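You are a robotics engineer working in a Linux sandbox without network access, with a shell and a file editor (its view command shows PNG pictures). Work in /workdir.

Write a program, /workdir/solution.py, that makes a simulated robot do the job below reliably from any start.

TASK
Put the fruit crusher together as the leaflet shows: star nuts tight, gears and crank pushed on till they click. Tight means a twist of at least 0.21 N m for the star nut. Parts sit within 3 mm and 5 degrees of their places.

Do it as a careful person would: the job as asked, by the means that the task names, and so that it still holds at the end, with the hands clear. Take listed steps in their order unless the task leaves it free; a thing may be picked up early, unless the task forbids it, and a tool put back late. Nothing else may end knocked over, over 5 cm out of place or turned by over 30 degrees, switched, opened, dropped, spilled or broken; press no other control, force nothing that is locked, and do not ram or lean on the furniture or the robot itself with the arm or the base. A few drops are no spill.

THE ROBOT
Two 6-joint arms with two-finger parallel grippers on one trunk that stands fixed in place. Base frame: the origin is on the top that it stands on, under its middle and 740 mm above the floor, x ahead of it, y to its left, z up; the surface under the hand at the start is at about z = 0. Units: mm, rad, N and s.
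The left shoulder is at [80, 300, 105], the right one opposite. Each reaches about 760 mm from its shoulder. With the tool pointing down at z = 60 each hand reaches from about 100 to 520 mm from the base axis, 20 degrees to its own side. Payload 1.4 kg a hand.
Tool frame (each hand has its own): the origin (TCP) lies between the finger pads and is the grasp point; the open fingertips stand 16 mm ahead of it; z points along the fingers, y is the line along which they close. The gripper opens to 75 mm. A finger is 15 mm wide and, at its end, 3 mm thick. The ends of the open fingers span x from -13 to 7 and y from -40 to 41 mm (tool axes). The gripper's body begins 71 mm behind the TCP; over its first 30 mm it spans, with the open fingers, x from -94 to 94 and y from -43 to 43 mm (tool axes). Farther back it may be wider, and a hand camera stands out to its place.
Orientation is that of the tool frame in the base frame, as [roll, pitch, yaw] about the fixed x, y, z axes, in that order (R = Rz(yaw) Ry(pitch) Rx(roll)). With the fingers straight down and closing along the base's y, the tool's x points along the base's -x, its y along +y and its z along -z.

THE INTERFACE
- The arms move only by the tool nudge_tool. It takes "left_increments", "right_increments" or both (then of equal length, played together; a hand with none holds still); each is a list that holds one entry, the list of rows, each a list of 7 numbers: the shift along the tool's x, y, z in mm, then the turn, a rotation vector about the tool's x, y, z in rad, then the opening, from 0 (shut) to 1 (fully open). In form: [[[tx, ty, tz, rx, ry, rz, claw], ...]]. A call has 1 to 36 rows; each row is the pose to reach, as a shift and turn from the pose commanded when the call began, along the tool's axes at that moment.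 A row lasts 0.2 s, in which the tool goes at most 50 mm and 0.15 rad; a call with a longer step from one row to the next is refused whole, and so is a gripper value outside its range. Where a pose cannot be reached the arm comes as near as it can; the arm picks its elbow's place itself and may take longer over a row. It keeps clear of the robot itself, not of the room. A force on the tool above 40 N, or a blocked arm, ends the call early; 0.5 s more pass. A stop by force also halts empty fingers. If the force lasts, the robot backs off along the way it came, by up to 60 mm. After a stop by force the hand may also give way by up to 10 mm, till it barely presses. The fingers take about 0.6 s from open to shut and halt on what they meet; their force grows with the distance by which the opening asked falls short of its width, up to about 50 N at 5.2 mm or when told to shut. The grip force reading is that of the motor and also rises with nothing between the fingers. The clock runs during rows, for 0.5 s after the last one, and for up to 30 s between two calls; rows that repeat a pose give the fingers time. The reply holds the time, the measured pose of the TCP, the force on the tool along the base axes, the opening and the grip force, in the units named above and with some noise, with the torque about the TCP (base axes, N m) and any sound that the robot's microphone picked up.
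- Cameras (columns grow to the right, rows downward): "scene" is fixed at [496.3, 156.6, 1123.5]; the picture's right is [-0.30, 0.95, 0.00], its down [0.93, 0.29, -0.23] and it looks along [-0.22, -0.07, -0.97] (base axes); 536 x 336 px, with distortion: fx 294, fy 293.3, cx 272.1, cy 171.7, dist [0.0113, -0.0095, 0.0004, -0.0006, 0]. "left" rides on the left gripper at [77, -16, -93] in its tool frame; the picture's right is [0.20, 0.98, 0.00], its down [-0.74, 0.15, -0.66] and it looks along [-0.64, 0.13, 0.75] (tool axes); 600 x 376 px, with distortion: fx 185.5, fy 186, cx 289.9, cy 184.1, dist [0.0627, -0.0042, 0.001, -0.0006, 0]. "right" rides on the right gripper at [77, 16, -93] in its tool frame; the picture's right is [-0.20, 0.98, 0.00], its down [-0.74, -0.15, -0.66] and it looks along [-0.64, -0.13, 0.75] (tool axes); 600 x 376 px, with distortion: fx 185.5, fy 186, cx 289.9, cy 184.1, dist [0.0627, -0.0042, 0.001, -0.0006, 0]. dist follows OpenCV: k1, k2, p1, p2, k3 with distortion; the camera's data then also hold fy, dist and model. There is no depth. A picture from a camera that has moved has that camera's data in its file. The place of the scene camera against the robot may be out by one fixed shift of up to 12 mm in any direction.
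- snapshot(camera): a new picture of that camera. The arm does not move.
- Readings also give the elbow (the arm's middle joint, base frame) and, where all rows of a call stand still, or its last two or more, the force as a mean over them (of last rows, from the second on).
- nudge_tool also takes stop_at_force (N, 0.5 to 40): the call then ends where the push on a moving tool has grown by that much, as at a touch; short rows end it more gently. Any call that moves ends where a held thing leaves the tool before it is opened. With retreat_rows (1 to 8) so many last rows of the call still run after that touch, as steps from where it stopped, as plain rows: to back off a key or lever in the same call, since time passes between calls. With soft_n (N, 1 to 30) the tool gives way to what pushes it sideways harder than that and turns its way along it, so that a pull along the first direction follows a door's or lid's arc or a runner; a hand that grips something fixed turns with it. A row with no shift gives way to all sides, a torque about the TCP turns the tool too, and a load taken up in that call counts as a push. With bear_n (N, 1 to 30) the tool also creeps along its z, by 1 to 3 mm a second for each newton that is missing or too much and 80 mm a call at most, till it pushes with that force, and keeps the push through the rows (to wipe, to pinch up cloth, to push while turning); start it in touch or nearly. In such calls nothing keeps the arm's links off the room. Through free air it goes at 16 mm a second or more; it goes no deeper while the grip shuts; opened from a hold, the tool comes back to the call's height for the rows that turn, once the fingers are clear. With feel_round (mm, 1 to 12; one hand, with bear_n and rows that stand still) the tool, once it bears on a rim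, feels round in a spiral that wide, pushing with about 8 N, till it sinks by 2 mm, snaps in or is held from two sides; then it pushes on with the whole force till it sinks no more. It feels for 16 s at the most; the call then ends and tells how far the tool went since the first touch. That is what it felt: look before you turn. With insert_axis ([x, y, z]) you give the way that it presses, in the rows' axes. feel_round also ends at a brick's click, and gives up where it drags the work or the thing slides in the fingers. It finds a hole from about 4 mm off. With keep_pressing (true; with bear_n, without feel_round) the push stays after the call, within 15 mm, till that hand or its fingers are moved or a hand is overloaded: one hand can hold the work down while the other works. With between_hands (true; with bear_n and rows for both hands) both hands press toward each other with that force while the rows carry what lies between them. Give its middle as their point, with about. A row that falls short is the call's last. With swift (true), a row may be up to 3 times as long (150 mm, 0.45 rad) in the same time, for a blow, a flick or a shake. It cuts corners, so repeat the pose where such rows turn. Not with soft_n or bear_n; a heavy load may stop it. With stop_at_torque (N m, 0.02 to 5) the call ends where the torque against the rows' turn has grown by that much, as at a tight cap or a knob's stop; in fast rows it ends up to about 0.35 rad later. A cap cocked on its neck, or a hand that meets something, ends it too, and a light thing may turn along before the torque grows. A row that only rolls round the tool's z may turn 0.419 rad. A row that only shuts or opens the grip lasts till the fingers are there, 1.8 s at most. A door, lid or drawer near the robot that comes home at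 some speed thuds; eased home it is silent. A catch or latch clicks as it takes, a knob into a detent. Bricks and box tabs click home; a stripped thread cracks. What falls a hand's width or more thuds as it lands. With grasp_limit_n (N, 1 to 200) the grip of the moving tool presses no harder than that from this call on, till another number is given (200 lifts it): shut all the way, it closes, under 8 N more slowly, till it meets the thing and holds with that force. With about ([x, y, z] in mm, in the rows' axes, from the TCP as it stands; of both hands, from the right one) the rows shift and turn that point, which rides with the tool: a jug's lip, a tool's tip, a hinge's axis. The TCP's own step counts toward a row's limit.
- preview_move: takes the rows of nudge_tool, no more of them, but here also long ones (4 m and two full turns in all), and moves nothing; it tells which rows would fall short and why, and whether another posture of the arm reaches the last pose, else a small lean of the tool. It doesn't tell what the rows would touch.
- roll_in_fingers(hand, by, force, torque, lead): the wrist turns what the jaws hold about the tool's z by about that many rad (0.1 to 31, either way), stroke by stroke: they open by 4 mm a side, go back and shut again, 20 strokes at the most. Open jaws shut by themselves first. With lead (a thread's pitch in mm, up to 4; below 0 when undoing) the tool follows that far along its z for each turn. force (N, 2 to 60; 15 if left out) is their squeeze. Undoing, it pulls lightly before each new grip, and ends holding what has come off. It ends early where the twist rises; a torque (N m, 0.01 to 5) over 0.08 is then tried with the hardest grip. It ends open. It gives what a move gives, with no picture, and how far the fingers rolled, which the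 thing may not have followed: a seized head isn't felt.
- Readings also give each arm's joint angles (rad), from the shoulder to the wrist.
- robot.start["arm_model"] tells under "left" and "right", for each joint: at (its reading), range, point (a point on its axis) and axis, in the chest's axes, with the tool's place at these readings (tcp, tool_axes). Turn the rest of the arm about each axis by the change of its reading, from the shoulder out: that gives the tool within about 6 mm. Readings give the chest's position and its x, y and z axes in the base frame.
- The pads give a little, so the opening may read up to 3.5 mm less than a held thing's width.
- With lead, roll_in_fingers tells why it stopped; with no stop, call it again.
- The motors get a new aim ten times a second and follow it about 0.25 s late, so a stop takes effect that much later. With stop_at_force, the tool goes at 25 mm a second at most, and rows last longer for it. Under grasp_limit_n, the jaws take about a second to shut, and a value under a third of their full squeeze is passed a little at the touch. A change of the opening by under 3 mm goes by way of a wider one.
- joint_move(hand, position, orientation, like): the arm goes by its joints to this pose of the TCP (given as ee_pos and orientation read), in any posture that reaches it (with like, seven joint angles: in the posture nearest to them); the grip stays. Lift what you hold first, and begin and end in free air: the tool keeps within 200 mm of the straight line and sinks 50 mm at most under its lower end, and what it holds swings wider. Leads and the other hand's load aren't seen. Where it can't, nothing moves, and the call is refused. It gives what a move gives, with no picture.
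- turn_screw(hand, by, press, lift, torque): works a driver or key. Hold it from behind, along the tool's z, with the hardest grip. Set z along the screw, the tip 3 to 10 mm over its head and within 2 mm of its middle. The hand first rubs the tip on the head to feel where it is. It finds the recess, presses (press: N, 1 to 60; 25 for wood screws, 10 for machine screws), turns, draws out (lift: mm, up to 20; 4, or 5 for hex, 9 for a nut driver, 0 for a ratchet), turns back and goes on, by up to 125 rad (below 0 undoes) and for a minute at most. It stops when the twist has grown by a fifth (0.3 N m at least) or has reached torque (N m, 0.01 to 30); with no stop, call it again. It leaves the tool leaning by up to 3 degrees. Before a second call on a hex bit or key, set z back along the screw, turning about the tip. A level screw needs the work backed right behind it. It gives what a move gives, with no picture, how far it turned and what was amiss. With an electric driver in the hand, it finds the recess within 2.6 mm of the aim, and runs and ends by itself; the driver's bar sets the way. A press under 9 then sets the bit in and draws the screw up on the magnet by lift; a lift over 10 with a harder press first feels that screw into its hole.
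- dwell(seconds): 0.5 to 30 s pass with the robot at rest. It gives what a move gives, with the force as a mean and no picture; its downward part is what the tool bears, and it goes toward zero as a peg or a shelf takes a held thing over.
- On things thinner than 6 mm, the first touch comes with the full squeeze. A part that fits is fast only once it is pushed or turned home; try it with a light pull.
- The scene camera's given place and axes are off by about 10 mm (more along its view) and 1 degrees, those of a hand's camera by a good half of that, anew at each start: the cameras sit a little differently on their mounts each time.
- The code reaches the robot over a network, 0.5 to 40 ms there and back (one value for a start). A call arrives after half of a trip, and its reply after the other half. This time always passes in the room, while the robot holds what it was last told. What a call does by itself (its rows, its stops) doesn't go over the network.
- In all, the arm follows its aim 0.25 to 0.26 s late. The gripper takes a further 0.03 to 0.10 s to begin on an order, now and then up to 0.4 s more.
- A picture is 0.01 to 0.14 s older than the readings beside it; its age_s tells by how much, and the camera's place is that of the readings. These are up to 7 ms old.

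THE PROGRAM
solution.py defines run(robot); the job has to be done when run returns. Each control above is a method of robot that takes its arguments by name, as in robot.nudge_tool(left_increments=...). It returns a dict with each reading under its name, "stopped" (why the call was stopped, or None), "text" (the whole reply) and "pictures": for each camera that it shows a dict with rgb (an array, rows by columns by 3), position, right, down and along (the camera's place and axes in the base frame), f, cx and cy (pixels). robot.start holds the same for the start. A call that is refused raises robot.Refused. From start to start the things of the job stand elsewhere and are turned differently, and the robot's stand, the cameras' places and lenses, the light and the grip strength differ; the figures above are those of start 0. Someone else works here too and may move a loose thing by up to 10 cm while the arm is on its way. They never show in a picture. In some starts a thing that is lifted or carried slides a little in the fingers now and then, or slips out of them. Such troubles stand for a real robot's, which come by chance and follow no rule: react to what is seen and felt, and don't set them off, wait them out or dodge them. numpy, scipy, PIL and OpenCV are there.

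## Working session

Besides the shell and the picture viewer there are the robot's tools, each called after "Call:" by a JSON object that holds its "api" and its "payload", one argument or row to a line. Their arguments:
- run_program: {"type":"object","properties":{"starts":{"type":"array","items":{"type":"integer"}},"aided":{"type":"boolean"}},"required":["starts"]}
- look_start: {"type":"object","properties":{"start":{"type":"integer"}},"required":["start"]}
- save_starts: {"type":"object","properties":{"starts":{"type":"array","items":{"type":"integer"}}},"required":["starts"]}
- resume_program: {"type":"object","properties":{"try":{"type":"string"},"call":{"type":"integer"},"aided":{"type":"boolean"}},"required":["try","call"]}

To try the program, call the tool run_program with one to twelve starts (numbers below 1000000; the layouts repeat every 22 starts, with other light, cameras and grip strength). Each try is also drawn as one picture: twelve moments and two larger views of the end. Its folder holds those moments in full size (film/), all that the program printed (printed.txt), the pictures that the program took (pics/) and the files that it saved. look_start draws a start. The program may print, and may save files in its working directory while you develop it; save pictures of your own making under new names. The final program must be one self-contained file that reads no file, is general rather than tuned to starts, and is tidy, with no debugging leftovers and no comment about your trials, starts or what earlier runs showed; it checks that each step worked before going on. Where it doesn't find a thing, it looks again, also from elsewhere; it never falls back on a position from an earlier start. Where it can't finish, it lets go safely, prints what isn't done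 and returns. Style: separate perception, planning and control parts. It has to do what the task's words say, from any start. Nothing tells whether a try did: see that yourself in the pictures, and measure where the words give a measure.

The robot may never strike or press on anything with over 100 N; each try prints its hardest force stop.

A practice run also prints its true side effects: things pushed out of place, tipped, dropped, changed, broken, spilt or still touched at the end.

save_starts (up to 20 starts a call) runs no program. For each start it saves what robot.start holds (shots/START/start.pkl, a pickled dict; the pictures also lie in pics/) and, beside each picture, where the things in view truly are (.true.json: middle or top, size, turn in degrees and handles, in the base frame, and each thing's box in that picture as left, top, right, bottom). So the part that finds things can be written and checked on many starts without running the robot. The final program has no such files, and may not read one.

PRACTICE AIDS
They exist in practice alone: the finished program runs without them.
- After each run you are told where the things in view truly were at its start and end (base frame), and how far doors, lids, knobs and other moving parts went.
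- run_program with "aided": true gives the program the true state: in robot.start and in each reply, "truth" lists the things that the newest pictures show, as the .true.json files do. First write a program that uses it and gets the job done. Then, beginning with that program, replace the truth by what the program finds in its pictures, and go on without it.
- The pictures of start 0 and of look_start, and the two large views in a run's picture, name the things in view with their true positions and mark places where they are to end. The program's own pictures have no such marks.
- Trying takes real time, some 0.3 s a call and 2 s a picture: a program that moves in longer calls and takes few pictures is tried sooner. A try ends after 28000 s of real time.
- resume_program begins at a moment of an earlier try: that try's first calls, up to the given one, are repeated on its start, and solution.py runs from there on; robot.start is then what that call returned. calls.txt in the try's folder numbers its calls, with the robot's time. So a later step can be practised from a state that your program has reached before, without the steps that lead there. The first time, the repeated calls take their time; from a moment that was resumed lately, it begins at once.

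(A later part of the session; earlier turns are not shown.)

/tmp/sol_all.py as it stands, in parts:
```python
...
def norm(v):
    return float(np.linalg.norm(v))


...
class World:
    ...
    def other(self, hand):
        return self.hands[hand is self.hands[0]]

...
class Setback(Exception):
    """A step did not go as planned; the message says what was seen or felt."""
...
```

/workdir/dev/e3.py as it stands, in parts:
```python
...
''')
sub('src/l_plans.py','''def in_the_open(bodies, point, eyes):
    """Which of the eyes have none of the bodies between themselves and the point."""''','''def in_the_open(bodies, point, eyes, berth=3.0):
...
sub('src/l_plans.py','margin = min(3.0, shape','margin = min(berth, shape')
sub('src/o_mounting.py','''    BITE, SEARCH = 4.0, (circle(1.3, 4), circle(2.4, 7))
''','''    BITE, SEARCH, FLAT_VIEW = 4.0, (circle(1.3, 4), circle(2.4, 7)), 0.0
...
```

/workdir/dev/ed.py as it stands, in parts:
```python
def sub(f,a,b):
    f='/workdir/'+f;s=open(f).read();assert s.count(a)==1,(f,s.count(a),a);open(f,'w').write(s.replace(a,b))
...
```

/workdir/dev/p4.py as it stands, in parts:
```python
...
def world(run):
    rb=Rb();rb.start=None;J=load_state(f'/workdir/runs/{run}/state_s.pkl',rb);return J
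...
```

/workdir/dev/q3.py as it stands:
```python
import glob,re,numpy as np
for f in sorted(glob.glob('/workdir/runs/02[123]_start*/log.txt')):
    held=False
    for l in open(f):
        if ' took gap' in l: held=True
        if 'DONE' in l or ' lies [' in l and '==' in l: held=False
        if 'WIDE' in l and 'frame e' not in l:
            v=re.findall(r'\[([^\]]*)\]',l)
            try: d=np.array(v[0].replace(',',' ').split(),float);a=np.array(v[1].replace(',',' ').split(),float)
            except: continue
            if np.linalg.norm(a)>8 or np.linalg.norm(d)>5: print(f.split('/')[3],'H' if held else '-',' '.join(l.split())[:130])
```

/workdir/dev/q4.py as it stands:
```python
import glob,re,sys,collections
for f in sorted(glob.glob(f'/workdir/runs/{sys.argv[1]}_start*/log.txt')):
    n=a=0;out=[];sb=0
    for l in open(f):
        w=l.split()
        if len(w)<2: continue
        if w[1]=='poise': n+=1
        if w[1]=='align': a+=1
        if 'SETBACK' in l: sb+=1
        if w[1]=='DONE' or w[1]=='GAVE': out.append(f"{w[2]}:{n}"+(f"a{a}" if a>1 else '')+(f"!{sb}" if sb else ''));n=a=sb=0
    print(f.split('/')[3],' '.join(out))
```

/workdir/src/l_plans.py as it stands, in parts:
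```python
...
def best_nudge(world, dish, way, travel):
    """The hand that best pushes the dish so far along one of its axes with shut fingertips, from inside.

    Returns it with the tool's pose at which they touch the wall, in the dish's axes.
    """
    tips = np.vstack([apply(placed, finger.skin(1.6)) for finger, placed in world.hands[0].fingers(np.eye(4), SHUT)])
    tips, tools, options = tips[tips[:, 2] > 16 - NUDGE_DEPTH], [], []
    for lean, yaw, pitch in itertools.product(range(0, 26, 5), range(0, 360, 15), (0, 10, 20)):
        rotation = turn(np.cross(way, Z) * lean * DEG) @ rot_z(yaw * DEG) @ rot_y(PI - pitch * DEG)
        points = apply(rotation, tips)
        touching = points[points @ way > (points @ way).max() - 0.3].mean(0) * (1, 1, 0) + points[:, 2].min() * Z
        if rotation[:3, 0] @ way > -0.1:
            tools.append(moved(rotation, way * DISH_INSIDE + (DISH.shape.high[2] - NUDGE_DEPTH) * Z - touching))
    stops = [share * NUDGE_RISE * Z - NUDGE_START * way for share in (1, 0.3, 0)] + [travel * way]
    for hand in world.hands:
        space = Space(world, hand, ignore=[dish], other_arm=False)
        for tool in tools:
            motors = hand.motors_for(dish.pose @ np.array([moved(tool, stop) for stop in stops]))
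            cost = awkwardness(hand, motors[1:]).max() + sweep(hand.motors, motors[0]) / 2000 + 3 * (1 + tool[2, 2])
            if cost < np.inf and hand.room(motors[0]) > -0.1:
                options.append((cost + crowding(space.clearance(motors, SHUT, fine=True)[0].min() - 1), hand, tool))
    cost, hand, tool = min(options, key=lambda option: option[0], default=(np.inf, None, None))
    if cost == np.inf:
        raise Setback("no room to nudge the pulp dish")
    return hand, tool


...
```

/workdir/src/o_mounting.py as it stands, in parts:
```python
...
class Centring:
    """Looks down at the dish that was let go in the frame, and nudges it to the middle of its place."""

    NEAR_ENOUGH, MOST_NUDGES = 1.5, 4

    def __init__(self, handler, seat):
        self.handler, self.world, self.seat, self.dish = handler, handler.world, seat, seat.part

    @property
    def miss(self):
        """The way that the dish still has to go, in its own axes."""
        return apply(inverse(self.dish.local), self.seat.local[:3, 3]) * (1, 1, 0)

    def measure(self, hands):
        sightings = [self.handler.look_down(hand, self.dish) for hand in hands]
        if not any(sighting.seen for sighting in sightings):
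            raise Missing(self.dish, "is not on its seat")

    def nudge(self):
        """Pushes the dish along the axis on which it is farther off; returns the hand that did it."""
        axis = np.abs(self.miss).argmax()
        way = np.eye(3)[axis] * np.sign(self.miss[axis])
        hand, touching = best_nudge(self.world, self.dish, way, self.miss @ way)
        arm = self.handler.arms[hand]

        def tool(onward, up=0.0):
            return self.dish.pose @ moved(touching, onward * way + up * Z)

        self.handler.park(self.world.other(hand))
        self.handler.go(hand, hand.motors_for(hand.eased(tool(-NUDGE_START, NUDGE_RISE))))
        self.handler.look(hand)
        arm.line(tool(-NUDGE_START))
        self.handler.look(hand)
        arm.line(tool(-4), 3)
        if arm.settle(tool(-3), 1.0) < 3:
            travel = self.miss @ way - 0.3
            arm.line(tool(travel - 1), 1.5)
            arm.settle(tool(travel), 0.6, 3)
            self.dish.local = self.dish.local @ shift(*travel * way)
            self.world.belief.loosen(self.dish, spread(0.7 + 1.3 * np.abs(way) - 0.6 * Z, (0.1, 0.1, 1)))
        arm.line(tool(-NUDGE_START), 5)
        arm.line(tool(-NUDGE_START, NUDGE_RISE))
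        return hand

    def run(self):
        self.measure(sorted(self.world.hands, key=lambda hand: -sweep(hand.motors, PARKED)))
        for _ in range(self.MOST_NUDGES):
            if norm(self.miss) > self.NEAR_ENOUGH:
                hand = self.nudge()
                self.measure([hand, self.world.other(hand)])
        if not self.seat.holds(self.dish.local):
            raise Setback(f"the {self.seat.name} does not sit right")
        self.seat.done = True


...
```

```bash
cd /workdir/dev; export OMP_NUM_THREADS=1 OPENBLAS_NUM_THREADS=1; python - <<'E'
from ed import *
sub('src/l_plans.py','''itertools.product(range(0, 26, 5), range(0, 360, 15), (0, 10, 20))''','''itertools.product(np.arange(0, 26, 2.5), np.arange(0, 360, 7.5), range(0, 21, 5))''')
sub('src/l_plans.py','''fine=True)[0].min() - 1), hand, tool))
    cost, hand, tool = min(options, key=lambda option: option[0], default=(np.inf, None, None))
    if cost == np.inf:
        raise Setback("no room to nudge the pulp dish")
    return hand, tool
''','''fine=True)[0].min() + 1), hand, tool))
    cost, hand, tool = min(options, key=lambda option: option[0], default=(np.inf, None, None))
    if cost == np.inf:
        raise Setback("no room to nudge the pulp dish")
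    return hand, tool
''')
sub('src/o_mounting.py','''            travel = self.miss @ way - 0.3''','''            travel = self.miss @ way - 0.8''')
sub('src/o_mounting.py','''    NEAR_ENOUGH, MOST_NUDGES = 1.5, 4

    def __init__(self, handler, seat):
        self.handler, self.world, self.seat, self.dish = handler, handler.world, seat, seat.part
''','''    GOOD_ENOUGH = 1.7, 1.7, 2.0, 2.0, 2.3, 2.3

    def __init__(self, handler, seat):
        self.handler, self.world, self.seat, self.dish = handler, handler.world, seat, seat.part
''')
sub('src/o_mounting.py','''        for _ in range(self.MOST_NUDGES):
            if norm(self.miss) > self.NEAR_ENOUGH:
                hand = self.nudge()
                self.measure([hand, self.world.other(hand)])
''','''        for tolerance in self.TOLERANCES:
            if norm(self.miss) > tolerance:
                hand = self.nudge()
                self.measure([hand, self.world.other(hand)])
''')
sub('src/o_mounting.py','GOOD_ENOUGH = 1.7','TOLERANCES = 1.7')
E
python q4.py 024 | cut -c1-220; python q3.py 024 | cut -c1-150 | head -50; grep -n "def holds" -B3 -A8 ../src/d_kinds.py; sed -n '/^def leaflet/,$p' ../src/d_kinds.py
```

```text
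024_start28 0:2 1:1 2:1 3:1 4:1 5:1 6:1 7:1 8:1 9:1 10:1 11:1 12:1
024_start31 0:2 1:2 2:1 3:1 4:1 5:1 6:1 7:1 8:1 9:1 10:1 11:1 12:1
024_start33 0:2 1:1 2:1 3:1 4:1 5:1 6:1 7:1 8:1 9:1 10:1 11:1 12:1!1
024_start36 UP:2!4
024_start40 0:2 1:1 2:1!1 3:1!1 4:1 5:1 6:1 7:1 8:1 9:1 10:1 11:1 12:1
024_start44 0:2 1:1 2:1 3:1 4:1 5:1 6:1 7:1 8:1 9:1 10:1 11:1 12:1
024_start46 0:2 1:1 2:1!1 3:1!2 4:1 5:2a2!1 6:1 7:2 8:1 9:1 10:1 11:1 12:1
024_start47 0:2 1:1 2:1 3:1 4:1!1 5:1 6:1 7:1 8:1 9:1 10:1 11:1 12:1
024_start48 0:2 1:1 2:1 3:1 4:1 5:1 6:3 7:1 8:1 9:1 10:1 11:1!1 12:1
024_start54 0:2 1:1 2:1 3:1 4:1 5:1 6:1 7:1 8:1 9:1 10:1 11:1 12:11a2
024_start56 UP:2!4
024_start60 0:2 1:1 2:1!1 3:1 4:1!3 5:1 6:3 7:1 8:1 9:1 10:1 11:1 12:2
021_start1 H 555.7 p89r nut e0.74 t0.23 sh0.61 len159 d [-2. 2.3 -4.5] [-3.4 -4.8 2. ] WIDE from 0.46
021_start1 H 1254.4 p134l crank e0.63 t0.35 sh0.68 len298 d [-3.8 1. 8.2] [ 0.5 -1. 1.4] WIDE from 0.39
021_start1 H 1360.5 p139r crank e0.71 t0.59 sh0.27 len89 d [ 3.2 -0.9 -4.6] [0.7 0.3 1.3] WIDE from 0.42
021_start4 H 1112.6 p122r gear e0.69 t0.21 sh0.91 len338 d [-1.3 1.5 -2.7] [ 8.1 0.3 -3.8] WIDE from 0.34
021_start5 H 222.4 p34l bearing e0.96 t0.79 sh0.37 len172 d [ 0.9 -0.7 -1.3] [ 1.2 -10.9 1.1] WIDE from 0.25
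021_start5 - 559.8 p57r bearing e0.52 t0.84 sh0.53 len290 d [ 0.3 5.3 -3.9] [-1. 0.5 0.5] WIDE from 0.48
021_start5 - 605.7 p64r bearing e0.59 t0.60 sh0.59 len338 d [-1.5 -1.3 2.5] [-15.6 8. 1.6] WIDE from 0.46
021_start5 H 620.7 p67l bearing e0.67 t0.63 sh0.64 len188 d [ 2.9 0.9 -1. ] [ 0.4 -17.3 5.3] WIDE from 0.44
021_start8 - 198.7 p30r bearing e0.49 t0.62 sh0.84 len382 d [ 2.3 2.6 -20.9] [-19.4 10.9 -3.6] WIDE from 0.23
021_start8 H 243.3 p38l bearing e0.70 t0.81 sh0.32 len215 d [ 2.9 -1.2 -2. ] [ 0.5 -11.4 -1.1] WIDE from 0.26
021_start8 H 329.1 p42l bearing e0.74 t0.79 sh0.39 len268 d [ 1.6 0. -1.8] [ -0.3 -11.8 3.3] WIDE from 0.30
021_start8 H 730.6 p91r hopper e0.62 t0.36 sh0.68 len2212 d [-3.5 1.1 -5.6] [-0.8 1.8 0.3] WIDE from 0.32
021_start8 H 788.6 p101r nut e0.69 t0.48 sh0.35 len155 d [ 1.2 -1.5 6. ] [-1.3 -1.3 5.6] WIDE from 0.20
022_start0 H 639.1 p60l bearing e0.59 t0.70 sh0.61 len354 d [-2.4 -0.3 2.6] [ 0.4 19.5 -0.1] WIDE from 0.41
022_start0 H 942.8 p103r nut e0.79 t0.57 sh0.51 len123 d [1.6 2. 6.6] [ 1. -0.9 -2.5] WIDE from 0.29
022_start1 H 1247.8 p133r gear e0.64 t0.43 sh0.85 len335 d [-2.2 -9.9 -0.4] [-2.2 0.2 0.8] WIDE from 0.25
022_start11 H 934.0 p127l nut e0.72 t0.03 sh0.84 len174 d [ 2.1 1.1 -1. ] [-2.1 0.6 21. ] WIDE from 0.34
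022_start13 - 598.1 p83l roller e0.60 t0.19 sh0.90 len749 d [ 0.5 -2.7 2.9] [2.7 9.2 0.2] WIDE from 0.34
022_start18 H 741.9 p93l nut e0.76 t0.25 sh0.97 len208 d [1. 2.4 0.1] [-1.6 1.9 18.5] WIDE from 0.38
022_start3 - 326.1 p47r bearing e0.54 t0.81 sh0.51 len299 d [ 0.9 5.3 -2.6] [-1.9 0.4 0.6] WIDE from 0.47
022_start5 H 260.4 p41l bearing e0.98 t0.80 sh0.40 len228 d [ 1.2 -0.6 -0.5] [ -0.4 -10.7 0.3] WIDE from 0.26
022_start5 - 287.5 p44r bearing e0.72 t0.52 sh1.00 len444 d [-3.1 -8.2 -0.7] [ -6.5 4.4 -12.3] WIDE from 0.47
022_start5 - 296.3 p45r bearing e0.60 t0.69 sh1.00 len420 d [3.3 6.7 2.5] [-2.1 4.5 3.9] WIDE from 0.50
022_start5 H 322.2 p50l bearing e0.92 t0.84 sh0.45 len286 d [ 1.4 -0.4 -1.5] [ 0.1 -9.6 -1.9] WIDE from 0.26
022_start5 - 361.5 p55r bearing e0.55 t0.80 sh0.47 len256 d [ 0.6 5.6 -2.5] [-2.3 0.2 -0.4] WIDE from 0.49
022_start5 H 715.6 p107r nut e0.68 t0.61 sh0.51 len184 d [-3.5 1.2 1.4] [ 1.2 -3.2 9.6] WIDE from 0.50
022_start5 H 1281.4 p146l crank e0.69 t0.71 sh1.00 len542 d [-9.5 -5.1 -5.6] [12.7 2.9 7.8] WIDE from 0.21
022_start9 H 337.4 p50l bearing e0.53 t0.57 sh0.62 len372 d [ 5.8 0.5 -2.8] [ 0.2 1.4 -0.2] WIDE from 0.42
022_start9 H 345.5 p51r bearing e0.83 t0.89 sh0.48 len311 d [-5.4 0.1 0.8] [-2.6 -8.1 1.6] WIDE from 0.38
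022_start9 H 425.7 p64l bearing e0.56 t0.71 sh0.51 len310 d [ 4.8 0.9 -2.8] [0.9 1.2 1. ] WIDE from 0.47
022_start9 H 603.6 p95r roller e0.59 t0.47 sh0.79 len382 d [-1.1 6.1 -1.9] [-3.4 -0.9 -1.4] WIDE from 0.37
023_start17 H 143.6 p24r dish e0.70 t0.31 sh0.64 len1336 d [ 1.7 4.6 -1.1] [ 0.9 0.5 -1.8] WIDE from 0.42
023_start19 H 160.1 p26r dish e0.77 t0.33 sh0.64 len1353 d [ 2.6 6. -1.5] [ 1.9 0.5 -0.9] WIDE from 0.42
023_start24 H 339.8 p44l bearing e0.57 t0.69 sh0.58 len341 d [-2.3 -0.1 2.5] [ 0.4 15. 0.2] WIDE from 0.46
023_start24 H 380.9 p50l bearing e0.55 t0.77 sh0.47 len261 d [ 4.9 1.2 -2.9] [-0.1 -1.1 0.1] WIDE from 0.49
023_start25 H 1158.8 p142l crank e0.63 t0.50 sh0.48 len175 d [ -8.8 -12.8 -13.2] [-13.7 16.8 0.9] WIDE from 0.46
023_start25 H 1172.8 p145r crank e0.62 t0.25 sh0.86 len249 d [ 9.1 8.8 18.4] [ 12.2 -33.9 0.1] WIDE from 0.33
023_start26 - 790.5 p104l nut e0.78 t0.57 sh1.00 len218 d [ 5.9 0.4 -1.4] [0.5 0.4 3.9] WIDE from 0.47
023_start26 H 817.6 p109r nut e0.71 t0.30 sh0.53 len109 d [-6.4 2.1 0.7] [16. 21.8 -3.3] WIDE from 0.40
023_start26 H 872.7 p110l nut e0.78 t0.42 sh0.80 len176 d [ 6.8 -2.9 4.9] [-13.9 -22.5 -11.2] WIDE from 0.44
023_start26 H 881.2 p111r nut e0.50 t0.52 sh0.56 len285 d [-0.3 -0.1 4.5] [ 9.5 0.5 -16.4] WIDE from 0.38
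023_start26 H 904.2 p112l nut e0.70 t0.46 sh0.78 len179 d [-1.4 1.2 -4.5] [-2.9 -3. 30.4] WIDE from 0.42
023_start26 H 977.2 p117r nut e0.71 t0.30 sh0.51 len125 d [-2.9 4.1 -5.8] [-1.5 -1.8 -6.3] WIDE from 0.48
023_start26 H 1110.1 p120r nut e0.83 t0.62 sh0.86 len188 d [-0.1 4.5 -2.5] [ -2.7 1.3 -17.6] WIDE from 0.45
023_start30 - 252.0 p34r bearing e0.60 t0.63 sh0.83 len421 d [ -1.8 -3.2 -18.1] [-18.5 10.7 -2.8] WIDE from 0.33
023_start30 - 274.8 p37r bearing e0.78 t0.49 sh1.00 len481 d [ 0. 1.3 -0.3] [-0.9 0.4 8.7] WIDE from 0.51
023_start32 H 297.1 p43r bearing e0.64 t0.75 sh0.63 len338 d [0.1 0.2 0.3] [ 0.3 26. 0.5] WIDE from 0.47
023_start32 H 307.5 p46l bearing e0.81 t0.67 sh0.85 len620 d [ 0.9 0.5 -1. ] [ 0.5 -29.8 0.2] WIDE from 0.47
023_start38 - 502.2 p63r bearing e0.74 t0.61 sh0.59 len228 d [ -0.7 0.8 -17.5] [-0.3 -1. 0.6] WIDE from 0.41
217-        period = 2 * PI / (3600 if self.kind.round or self.kind in (NUT, CRANK) else self.kind.symmetry)
218-        return self.local @ rot_z(round(yaw_of(error[:3, 0]) / period) * period)
219-
220:    def holds(self, local):
221-        distance, angle = difference(self.nearest(local), local)
222-        return distance < 3 and angle < 5 * DEG
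223-
224-
225-def leaflet():
226-    """The seats, in the leaflet's order."""
227-    level = rot_x(-PI / 2)
228-    seats = [Seat("pulp dish", DISH, shift(z=7), Z, WALL_TOP - 7)]
def leaflet():
    """The seats, in the leaflet's order."""
    level = rot_x(-PI / 2)
    seats = [Seat("pulp dish", DISH, shift(z=7), Z, WALL_TOP - 7)]
    seats += [Seat("bearing", BEARING, shift(x * SLOT_X, y * WALL_MIDDLE, SLOT_FLOOR) @ rot_z(PI / 2),
                   Z, WALL_TOP - SLOT_FLOOR) for y in SIGNS for x in SIGNS]
    seats += [Seat(kind.name, kind, shift(x * SLOT_X, 0, AXLE_HEIGHT) @ level, Z, 40)
              for x, kind in ((1, WHITE_ROLLER), (-1, BLACK_ROLLER))]
    seats += [Seat("hopper", HOPPER, shift(z=WALL_TOP), Z, STUD_TOP - WALL_TOP)]
    seats += [Seat("star nut", NUT, shift(x * STUD_X, 0, WALL_TOP + PLATE), Z, STUD_TOP - WALL_TOP - PLATE)
              for x in (-1, 1)]
    seats += [Seat(kind.name, kind, shift(x * SLOT_X, COLLAR, AXLE_HEIGHT) @ level, Y, end - COLLAR)
              for x, kind, end in ((1, WHITE_GEAR, LONG_END), (-1, BLACK_GEAR, SHORT_END))]
    return seats + [Seat("crank", CRANK, shift(SLOT_X, COLLAR + 20, AXLE_HEIGHT) @ level @ rot_z(PI / 2),
                         Y, LONG_END - COLLAR - 20)]
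```

```bash
cd /workdir; ls; ls src; wc -l src/*; ls runs | tail -15; cat dev/par.sh; cat dev/build.py
```

```text
dev
keep
out
pics
runs
shots
solution.py
src
start0
a_geometry.py
b_solids.py
c_models.py
d_kinds.py
e_kinematics.py
f_belief.py
g_world.py
h_pictures.py
i_eyes.py
j_finding.py
k_space.py
l_plans.py
m_arms.py
n_handling.py
o_mounting.py
p_scout.py
q_job.py
   154 src/a_geometry.py
   183 src/b_solids.py
   154 src/c_models.py
   239 src/d_kinds.py
    94 src/e_kinematics.py
   170 src/f_belief.py
   132 src/g_world.py
   270 src/h_pictures.py
   127 src/i_eyes.py
   243 src/j_finding.py
   141 src/k_space.py
   384 src/l_plans.py
   157 src/m_arms.py
   188 src/n_handling.py
   351 src/o_mounting.py
   104 src/p_scout.py
    93 src/q_job.py
  3184 total
023_start32
023_start38
023_start7
024_start28
024_start31
024_start33
024_start36
024_start40
024_start44
024_start46
024_start47
024_start48
024_start54
024_start56
024_start60
#!/bin/bash
# par.sh script args... : one process per argument, two at a time
export OMP_NUM_THREADS=1 OPENBLAS_NUM_THREADS=1
s=$1; shift; rm -f /tmp/par_*.txt
printf '%s\n' "$@" | xargs -P2 -I{} sh -c "timeout 280 python $s {} > /tmp/par_{}.txt 2>&1"
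for a in "$@"; do cat /tmp/par_$a.txt; done
# python dev/build.py [experiment.py]  -> solution.py
import glob,sys
s='\n\n'.join(open(f).read().strip('\n')+'\n' for f in sorted(glob.glob('/workdir/src/[a-y]_*.py')))
if len(sys.argv)>1: s+=open('/workdir/dev/harness.py').read()+open(sys.argv[1]).read()
open('/workdir/solution.py','w').write(s)
```

```bash
cd /workdir/dev; cat harness.py xfull.py xb.py; cat lg.sh
```

```text
# ---------------------------------------------------------------- development harness
import pickle, time, traceback, os
np.set_printoptions(precision=1, suppress=True, linewidth=200)
LOGF = None
def log(*a):
    global LOGF
    if LOGF is None: LOGF = open('log.txt', 'w')
    print(f'{CLOCK[0]:6.1f}', *a, file=LOGF, flush=True)
LIMIT = [2600, 4500]; T0 = time.time(); CLOCK = [0.0]; COUNT = {'calls': 0, 'pics': 0}; TRUTH = [None]
class Spy:
    def __init__(s, robot): s.robot = robot; s.start = robot.start; s.Refused = robot.Refused; s.f = open('replies.pkl', 'wb'); pickle.dump(('start', {}, robot.start), s.f); s.last = robot.start
    def __getattr__(s, name):
        def call(**kw):
            if CLOCK[0] > LIMIT[0] or time.time() - T0 > LIMIT[1]: raise SystemError('time cap')
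            r = getattr(s.robot, name)(**kw); COUNT['calls'] += 1
            if name == 'snapshot': COUNT['pics'] += 1; TRUTH[0] = r.get('truth'); SEEN.append(TRUTH[0] or [])
            else: s.last = r
            CLOCK[0] = r.get('clock', CLOCK[0])
            keep = dict(r)
            if 'pictures' in r: keep['pictures'] = {k: dict(p, rgb=cv2.imencode('.png', p['rgb'], [cv2.IMWRITE_PNG_COMPRESSION, 1])[1]) for k, p in r['pictures'].items()}
            pickle.dump((name, kw, keep), s.f); s.f.flush()
            odd = [l for l in r['text'].split('\n') if not l.startswith(('clock', 'left', 'right', 'chest', 'taken'))]
            if odd or r['stopped']: log(f"   #{COUNT['calls']} {name}:", r['stopped'], *odd)
            return r
        return call
def tw(a, b): return to_twist(inverse(a) @ b) * [1, 1, 1, 1 / DEG, 1 / DEG, 1 / DEG]
def overlay(picture, shape, placed, covers, name, text):
    c = Contour(picture, shape, placed, covers, 1200)
    mid = c.pixels.mean(0) if len(c.pixels) else picture.size / 2
    half = int(np.clip(1.25 * np.abs(c.pixels - mid).max() if len(c.pixels) else 200, 30, 200)); sc = 160 / half
    M = np.array([[sc, 0, 160 - sc * mid[0]], [0, sc, 160 - sc * mid[1]]])
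    im = cv2.warpAffine(((picture.image / 255).clip(0, 1) ** .65 * 255).astype(np.uint8)[:, :, ::-1].copy(), M, (320, 320), flags=cv2.INTER_CUBIC)
    for p in c.pixels @ M[:, :2].T + M[:, 2]: cv2.circle(im, (int(p[0] + .5), int(p[1] + .5)), 0, (255, 255, 0), -1)
    cv2.putText(im, text, (3, 14), 0, .45, (0, 255, 255), 1); os.makedirs('ov', exist_ok=True); cv2.imwrite(f'ov/{name}.jpg', im)
_follow = Eyes.follow; _sight = Eyes.sight; SIGHTS = []
def sight(self, *a, **k): SIGHTS.append(_sight(self, *a, **k)); return SIGHTS[-1]
def follow(self, picture, thing, *a, **k):
    m = shift(*thing.shape.middle); e = thing.pose @ m; cam = picture.pose; SIGHTS.clear(); s = _follow(self, picture, thing, *a, **k)
    if s.length > 0:
        n = thing.kind.name.split()[-1]; d = cam @ s.placed @ m; who = [h.name[0] for h in self.world.hands if h.camera is picture.camera]
        log(f"   p{COUNT['pics']}{''.join(who)} {n} e{s.edges:.2f} t{s.tint:.2f} sh{s.share:.2f} len{s.length:.0f} d", d[:3, 3] - e[:3, 3], rotation_vector(d @ inverse(e)) / DEG, '' if s is SIGHTS[0] else f'near+{s.score - SIGHTS[0].score:.2f}' if s is SIGHTS[1] else f'WIDE from {SIGHTS[0].score:.2f}', '' if s.seen else 'UNSEEN')
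        if thing.kind is not FRAME or s.score < .5 or COUNT['pics'] < 12: overlay(picture, thing.shape, s.placed, self.covers(picture, thing), f"{COUNT['pics']:03d}_{n}", f"p{COUNT['pics']} {n} {s.edges:.2f} {s.tint:.2f}")
    return s
Eyes.sight = sight; Eyes.follow = follow
KN = {'pulp dish': DISH, 'bearing': BEARING, 'long-shafted roller': WHITE_ROLLER, 'short-shafted roller': BLACK_ROLLER, 'hopper': HOPPER, 'star nut': NUT, 'white gear': WHITE_GEAR, 'black gear': BLACK_GEAR, 'crank': CRANK}
def pose_from_truth(t):
    n = t['name']; k = KN[n]; c = t['centre']; yaw = t['yaw'] * DEG; tilt = t['tilt']; R = rot_z(yaw)
    if 'roller' in n: R = R @ rot_x(-PI / 2)
    elif n in ('pulp dish', 'hopper'): R = R @ rot_z(-PI / 2)
    elif n == 'crank': R = R @ (rot_y(14 * DEG) if tilt < 45 else rot_x(PI / 2))
    elif n == 'bearing' and tilt > 45: R = R @ (rot_y(PI / 2) if t['foot_top_z'][1] - t['foot_top_z'][0] < 21 else rot_x(PI / 2))
    elif n == 'star nut': R = R @ rot_x(tilt * DEG) @ rot_z(.19)
    elif 'gear' in n: R = rot_y(tilt * DEG * (1 if c[0] > 330 else -1)) @ R
    return moved(R, np.array(c) - apply(R, k.shape.middle))
def truth_near(thing):
    c = [t for t in TRUTH[0] or [] if KN.get(t['name']) is thing.kind]
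    if not c: return None
    t = min(c, key=lambda t: norm(t['centre'] - thing.middle)); f = [x['centre'] for x in TRUTH[0] if x['name'] == 'crusher frame']
    return (np.array(t['centre']) - (f[0] if f else 0) + ([0, 0, 58] if f else 0), t['yaw'], t['tilt'])
def put_truth(p, t):
    T = pose_from_truth(t); flat = t['tilt'] in (0, 90, 180)
    p.put(None, T, spread((1.5, 1.5, .3 if flat else 1.5), (.3, .3, 3) if flat else 4))
def truth_start(J, truth):
    W = J.world; tr = {t['name']: t for t in truth}; F = tr['crusher frame']['centre']
    W.board.put(None, shift(*tr['crusher board']['centre'][:2], 12), spread((2, 2, .01), (.01, .01, .2))); W.frame.put(None, shift(F[0], F[1], 12), spread((.3, .3, .05), (.03, .03, .1)))
    for t in truth:
        if t['name'] in KN: put_truth([p for p in J.parts if p.kind is KN[t['name']] and not p.known][0], t)
    for p in J.parts:
        if not p.known: p.put(None, shift(500, -600 + 60 * J.parts.index(p), 0), spread(1, 1))
    J.scout.has_surveyed = True
def short_trace():
    import sys; t, e, tb = sys.exc_info(); return ' > '.join(f'{f.name}:{f.lineno}' for f in traceback.extract_tb(tb)[1:]) + f' {t.__name__} {e}'
def guarded(main):
    def run(robot):
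        t0 = time.process_time()
        try: main(Spy(robot))
        except Exception: print(short_trace()); log(traceback.format_exc())
        print(f"clock {CLOCK[0]:.0f} cpu {time.process_time() - t0:.0f}", COUNT)
    return run
# ---- checkpoints for resume_program
def _statics():
    S = {}
    for n, v in list(globals().items()):
        if isinstance(v, (type, Kind, Shape)): S[n] = v
        if isinstance(v, Kind):
            S[n + '.shape'] = v.shape
            for i, g in enumerate(v.grips): S[f'{n}.g{i}'] = g
    return S
def save_state(name, robot, obj):
    ids = {id(v): n for n, v in _statics().items()}; ids[id(robot)] = 'robot'
    class P(pickle.Pickler):
        def persistent_id(s, o): return ids.get(id(o))
    with open(f'state_{name}.pkl', 'wb') as f: P(f).dump(obj)
    log('STATE', name, 'call', COUNT['calls'])
def load_state(path, robot):
    S = _statics(); S['robot'] = robot
    class U(pickle.Unpickler):
        def persistent_load(s, n): return S[n]
    obj = U(open(path, 'rb')).load()
    if hasattr(type(robot.robot), 'sync'): robot.robot.sync(obj[0] if isinstance(obj, tuple) else obj)
    return obj
def traced(cls, names, say):
    for n in names:
        def make(f, n):
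            def g(self, *a, **k):
                r = f(self, *a, **k); log(f' {n}', *[x for x in a if isinstance(x, (int, float))], *say(self)); return r
            return g
        if n in vars(cls): setattr(cls, n, make(vars(cls)[n], n))
def fit_say(F):
    r = F.handler.robot.last; n = F.hand.name
    return (inverse(F.frame.pose) @ F.part.pose)[:3, 3] - F.seat.local[:3, 3], rotation_vector(inverse(F.frame.pose) @ F.part.pose @ inverse(F.goal)) / DEG, 'F', np.array(r[n + '_wrist_force']), 'gap', F.hand.gap, truth_near(F.part)
for c in [v for v in list(globals().values()) if isinstance(v, type) and issubclass(v, Fitting)]: traced(c, 'align poise push wiggle bring_home'.split(), fit_say)
traced(Tightening, 'strokes wrench'.split(), lambda T: (f'out {T.out:.1f} twist {T.twist:.2f} gap {T.hand.gap} rise {T.rise:.1f} angle {T.stroke.angle / DEG:.0f} F', T.arm.force, (inverse(T.tool()) @ T.hand.tool.pose)[:3, 3]))
traced(Centring, 'measure nudge'.split(), lambda C: ('at', C.dish.local[:3, 3], rotation_vector(inverse(C.seat.nearest(C.dish.local)) @ C.dish.local) / DEG, truth_near(C.dish), frame_truth()))
_nudge = best_nudge
def best_nudge(W, d, way, t):
    h, T = _nudge(W, d, way, t); log('NUDGE', h.name, d.pose[:3, :3] @ way, 'z', (d.pose @ T)[:3, 2], 'x', (d.pose @ T)[:3, 0], f'cpu{time.process_time():.0f}'); return h, T
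_choose = Job.choose; _recover = Job.recover; _take = Handler.take; _settle = Arm.settle; _advance = Job.advance
def choose(J, seat):
    hop, part = _choose(J, seat); T = hop.target @ hop.grip.tool
    log('==', seat.name, hop.hand.name, 'held' if hop.hand.held else 'lies', part.middle, 'grip', hop.grip.tool[:3, 2], hop.grip.tool[:3, 3], 'final' if hop.final else 'rest', T[:3, 3], T[:3, 2], round(hop.cost, 1), f'cpu{time.process_time():.0f}'); return hop, part
def recover(J, e): log('!! SETBACK', e, short_trace()); _recover(J, e)
def take(H, hop, part): _take(H, hop, part); log(' took gap', hop.hand.gap, 'inhand', tw(inverse(hop.grip.tool), part.local), truth_near(part))
def settle(A, *a, **k):
    n = COUNT['calls']; m = _settle(A, *a, **k); log(f'   settle {m:.1f} in', COUNT['calls'] - n); return m
def advance(J, seat):
    had = seat.part; _advance(J, seat); i = J.seats.index(seat)
    if seat.done: log('DONE', i, seat.name, tw(seat.nearest(seat.part.local), seat.part.local), truth_near(seat.part), frame_truth()); save_state(i, J.robot, J)
    elif seat.part and not had and seat.kind is NUT: save_state(f'{i}n', J.robot, J)
def frame_truth(): return [(t['centre'][:2], t['yaw']) for t in TRUTH[0] or [] if t['name'] == 'crusher frame']
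SEEN = []
def all_truth(robot):
    out = []
    for T in SEEN[::-1] + [robot.start.get('truth') or []]:
        for t in T:
            if not any(u['name'] == t['name'] and (t['name'] not in ('bearing', 'star nut') or np.allclose(u['centre'], t['centre'], atol=5)) for u in out): out.append(t)
    return out
def survey_log(S):
    W = S.world; tr = all_truth(S.handler.robot); F = [t['centre'] for t in tr if t['name'] == 'crusher frame']; d = (np.array(F[0]) - W.frame.middle) * [1, 1, 0] if F else np.zeros(3)
    for th in W.things:
        c = [t for t in tr if KN.get(t['name']) is th.kind or t['name'] == 'crusher ' + th.kind.name]; o = ''
        if c:
            t = min(c, key=lambda t: norm(t['centre'] - th.middle)); o = th.middle + d - t['centre']
            if t['name'] in KN: o = o, round(th.kind.angle_between(pose_from_truth(t), th.pose) / DEG), t['tilt']
        log('SURVEY' + ' ODD' * (isinstance(o, tuple) and (norm(o[0]) > 12 or o[1] > 20)), th.kind.name, th.known, th.middle, th.pose[2, :3], o)
Job.choose = choose; Job.recover = recover; Handler.take = take; Arm.settle = settle; Job.advance = advance
JOB = [None]
_persist = Job.persist; SKIP = [True]
def persist(J, step, is_done):
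    ok = _persist(J, step, is_done); seat = getattr(step, 'args', [None])[0]
    if not ok and seat is not None:
        print('GAVE UP', J.seats.index(seat), seat.name); log('GAVE UP', seat.name)
        if SKIP[0] and J.seats.index(seat) >= 8 and _persist(J, J.withdraw, lambda: all(not h.held for h in J.world.hands)): return True
    return ok
Job.persist = persist
_survey = Scout.survey; _further = Scout.look_further; _again = Scout.find_again; _adopt = Finder.adopt
def survey(S):
    _survey(S); survey_log(S); print(f"survey {CLOCK[0]:.0f}s pics {COUNT['pics']} cpu {time.process_time():.0f} unknown", [t.kind.name for t in S.world.things if not t.known]); save_state('s', S.handler.robot, JOB[0])
def look_further(S, F, hints):
    _further(S, F, hints); p = F.album[-1]; p.number = COUNT['pics']
    log('view', p.pose[:3, 3], p.pose[:3, 2], f'cpu{time.process_time():.0f}', [t.kind.name for t in S.world.things if not t.known] if F.studied else '', [(g.kind.name, g.middle.round().tolist(), round(g.support, 2)) for g in sorted(F.guesses, key=lambda g: -g.support)[:4]])
def adopt(F, g):
    th = F.missing(g.kind)[0]; _adopt(F, g); log('adopt', g.kind.name, g.middle, g.pose[2, :3], round(g.support, 2), len(g.sightings), truth_near(th))
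Scout.survey = survey; Scout.look_further = look_further; Finder.adopt = adopt
_forget = Thing.forget; _ends = Eyes.tell_ends_apart
def forget(th): log('FORGET', th.kind.name, th.middle, traceback.extract_stack()[-2].name); _forget(th)
def ends(E, th, s):
    z = th.pose[:3, 2].copy(); _ends(E, th, s)
    if z @ th.pose[:3, 2] < 0: log('FLIP', th.kind.name, th.pose[:3, 2], round(th.votes, 2))
Thing.forget = forget; Eyes.tell_ends_apart = ends
def main(robot):
    Job.MOST_SETBACKS = 4; JOB[0] = Job(robot); JOB[0].run()
run = guarded(main)
def main(robot):
    J = JOB[0] = Job(robot); truth_start(J, robot.start['truth']); J.seats = J.seats[:5]; J.run()
run = guarded(main)
#!/bin/bash
# lg.sh run t0 t1 [maxlines]
awk -v a=$2 -v b=$3 '$1>=a && $1<=b' /workdir/runs/$1/log.txt | grep -v "${SKIP:-settle\|frame e\|hopper e\|board e\|STATE}" | sed 's/array//; s/np.float64//g; s/  */ /g; s/(\[/[/g; s/\])/]/g; s/\[ /[/g; s/ \]/]/g; s/nudge_tool: //; s/advance:[0-9]* > //g' | cut -c1-${W:-150} | head -${4:-80}
```

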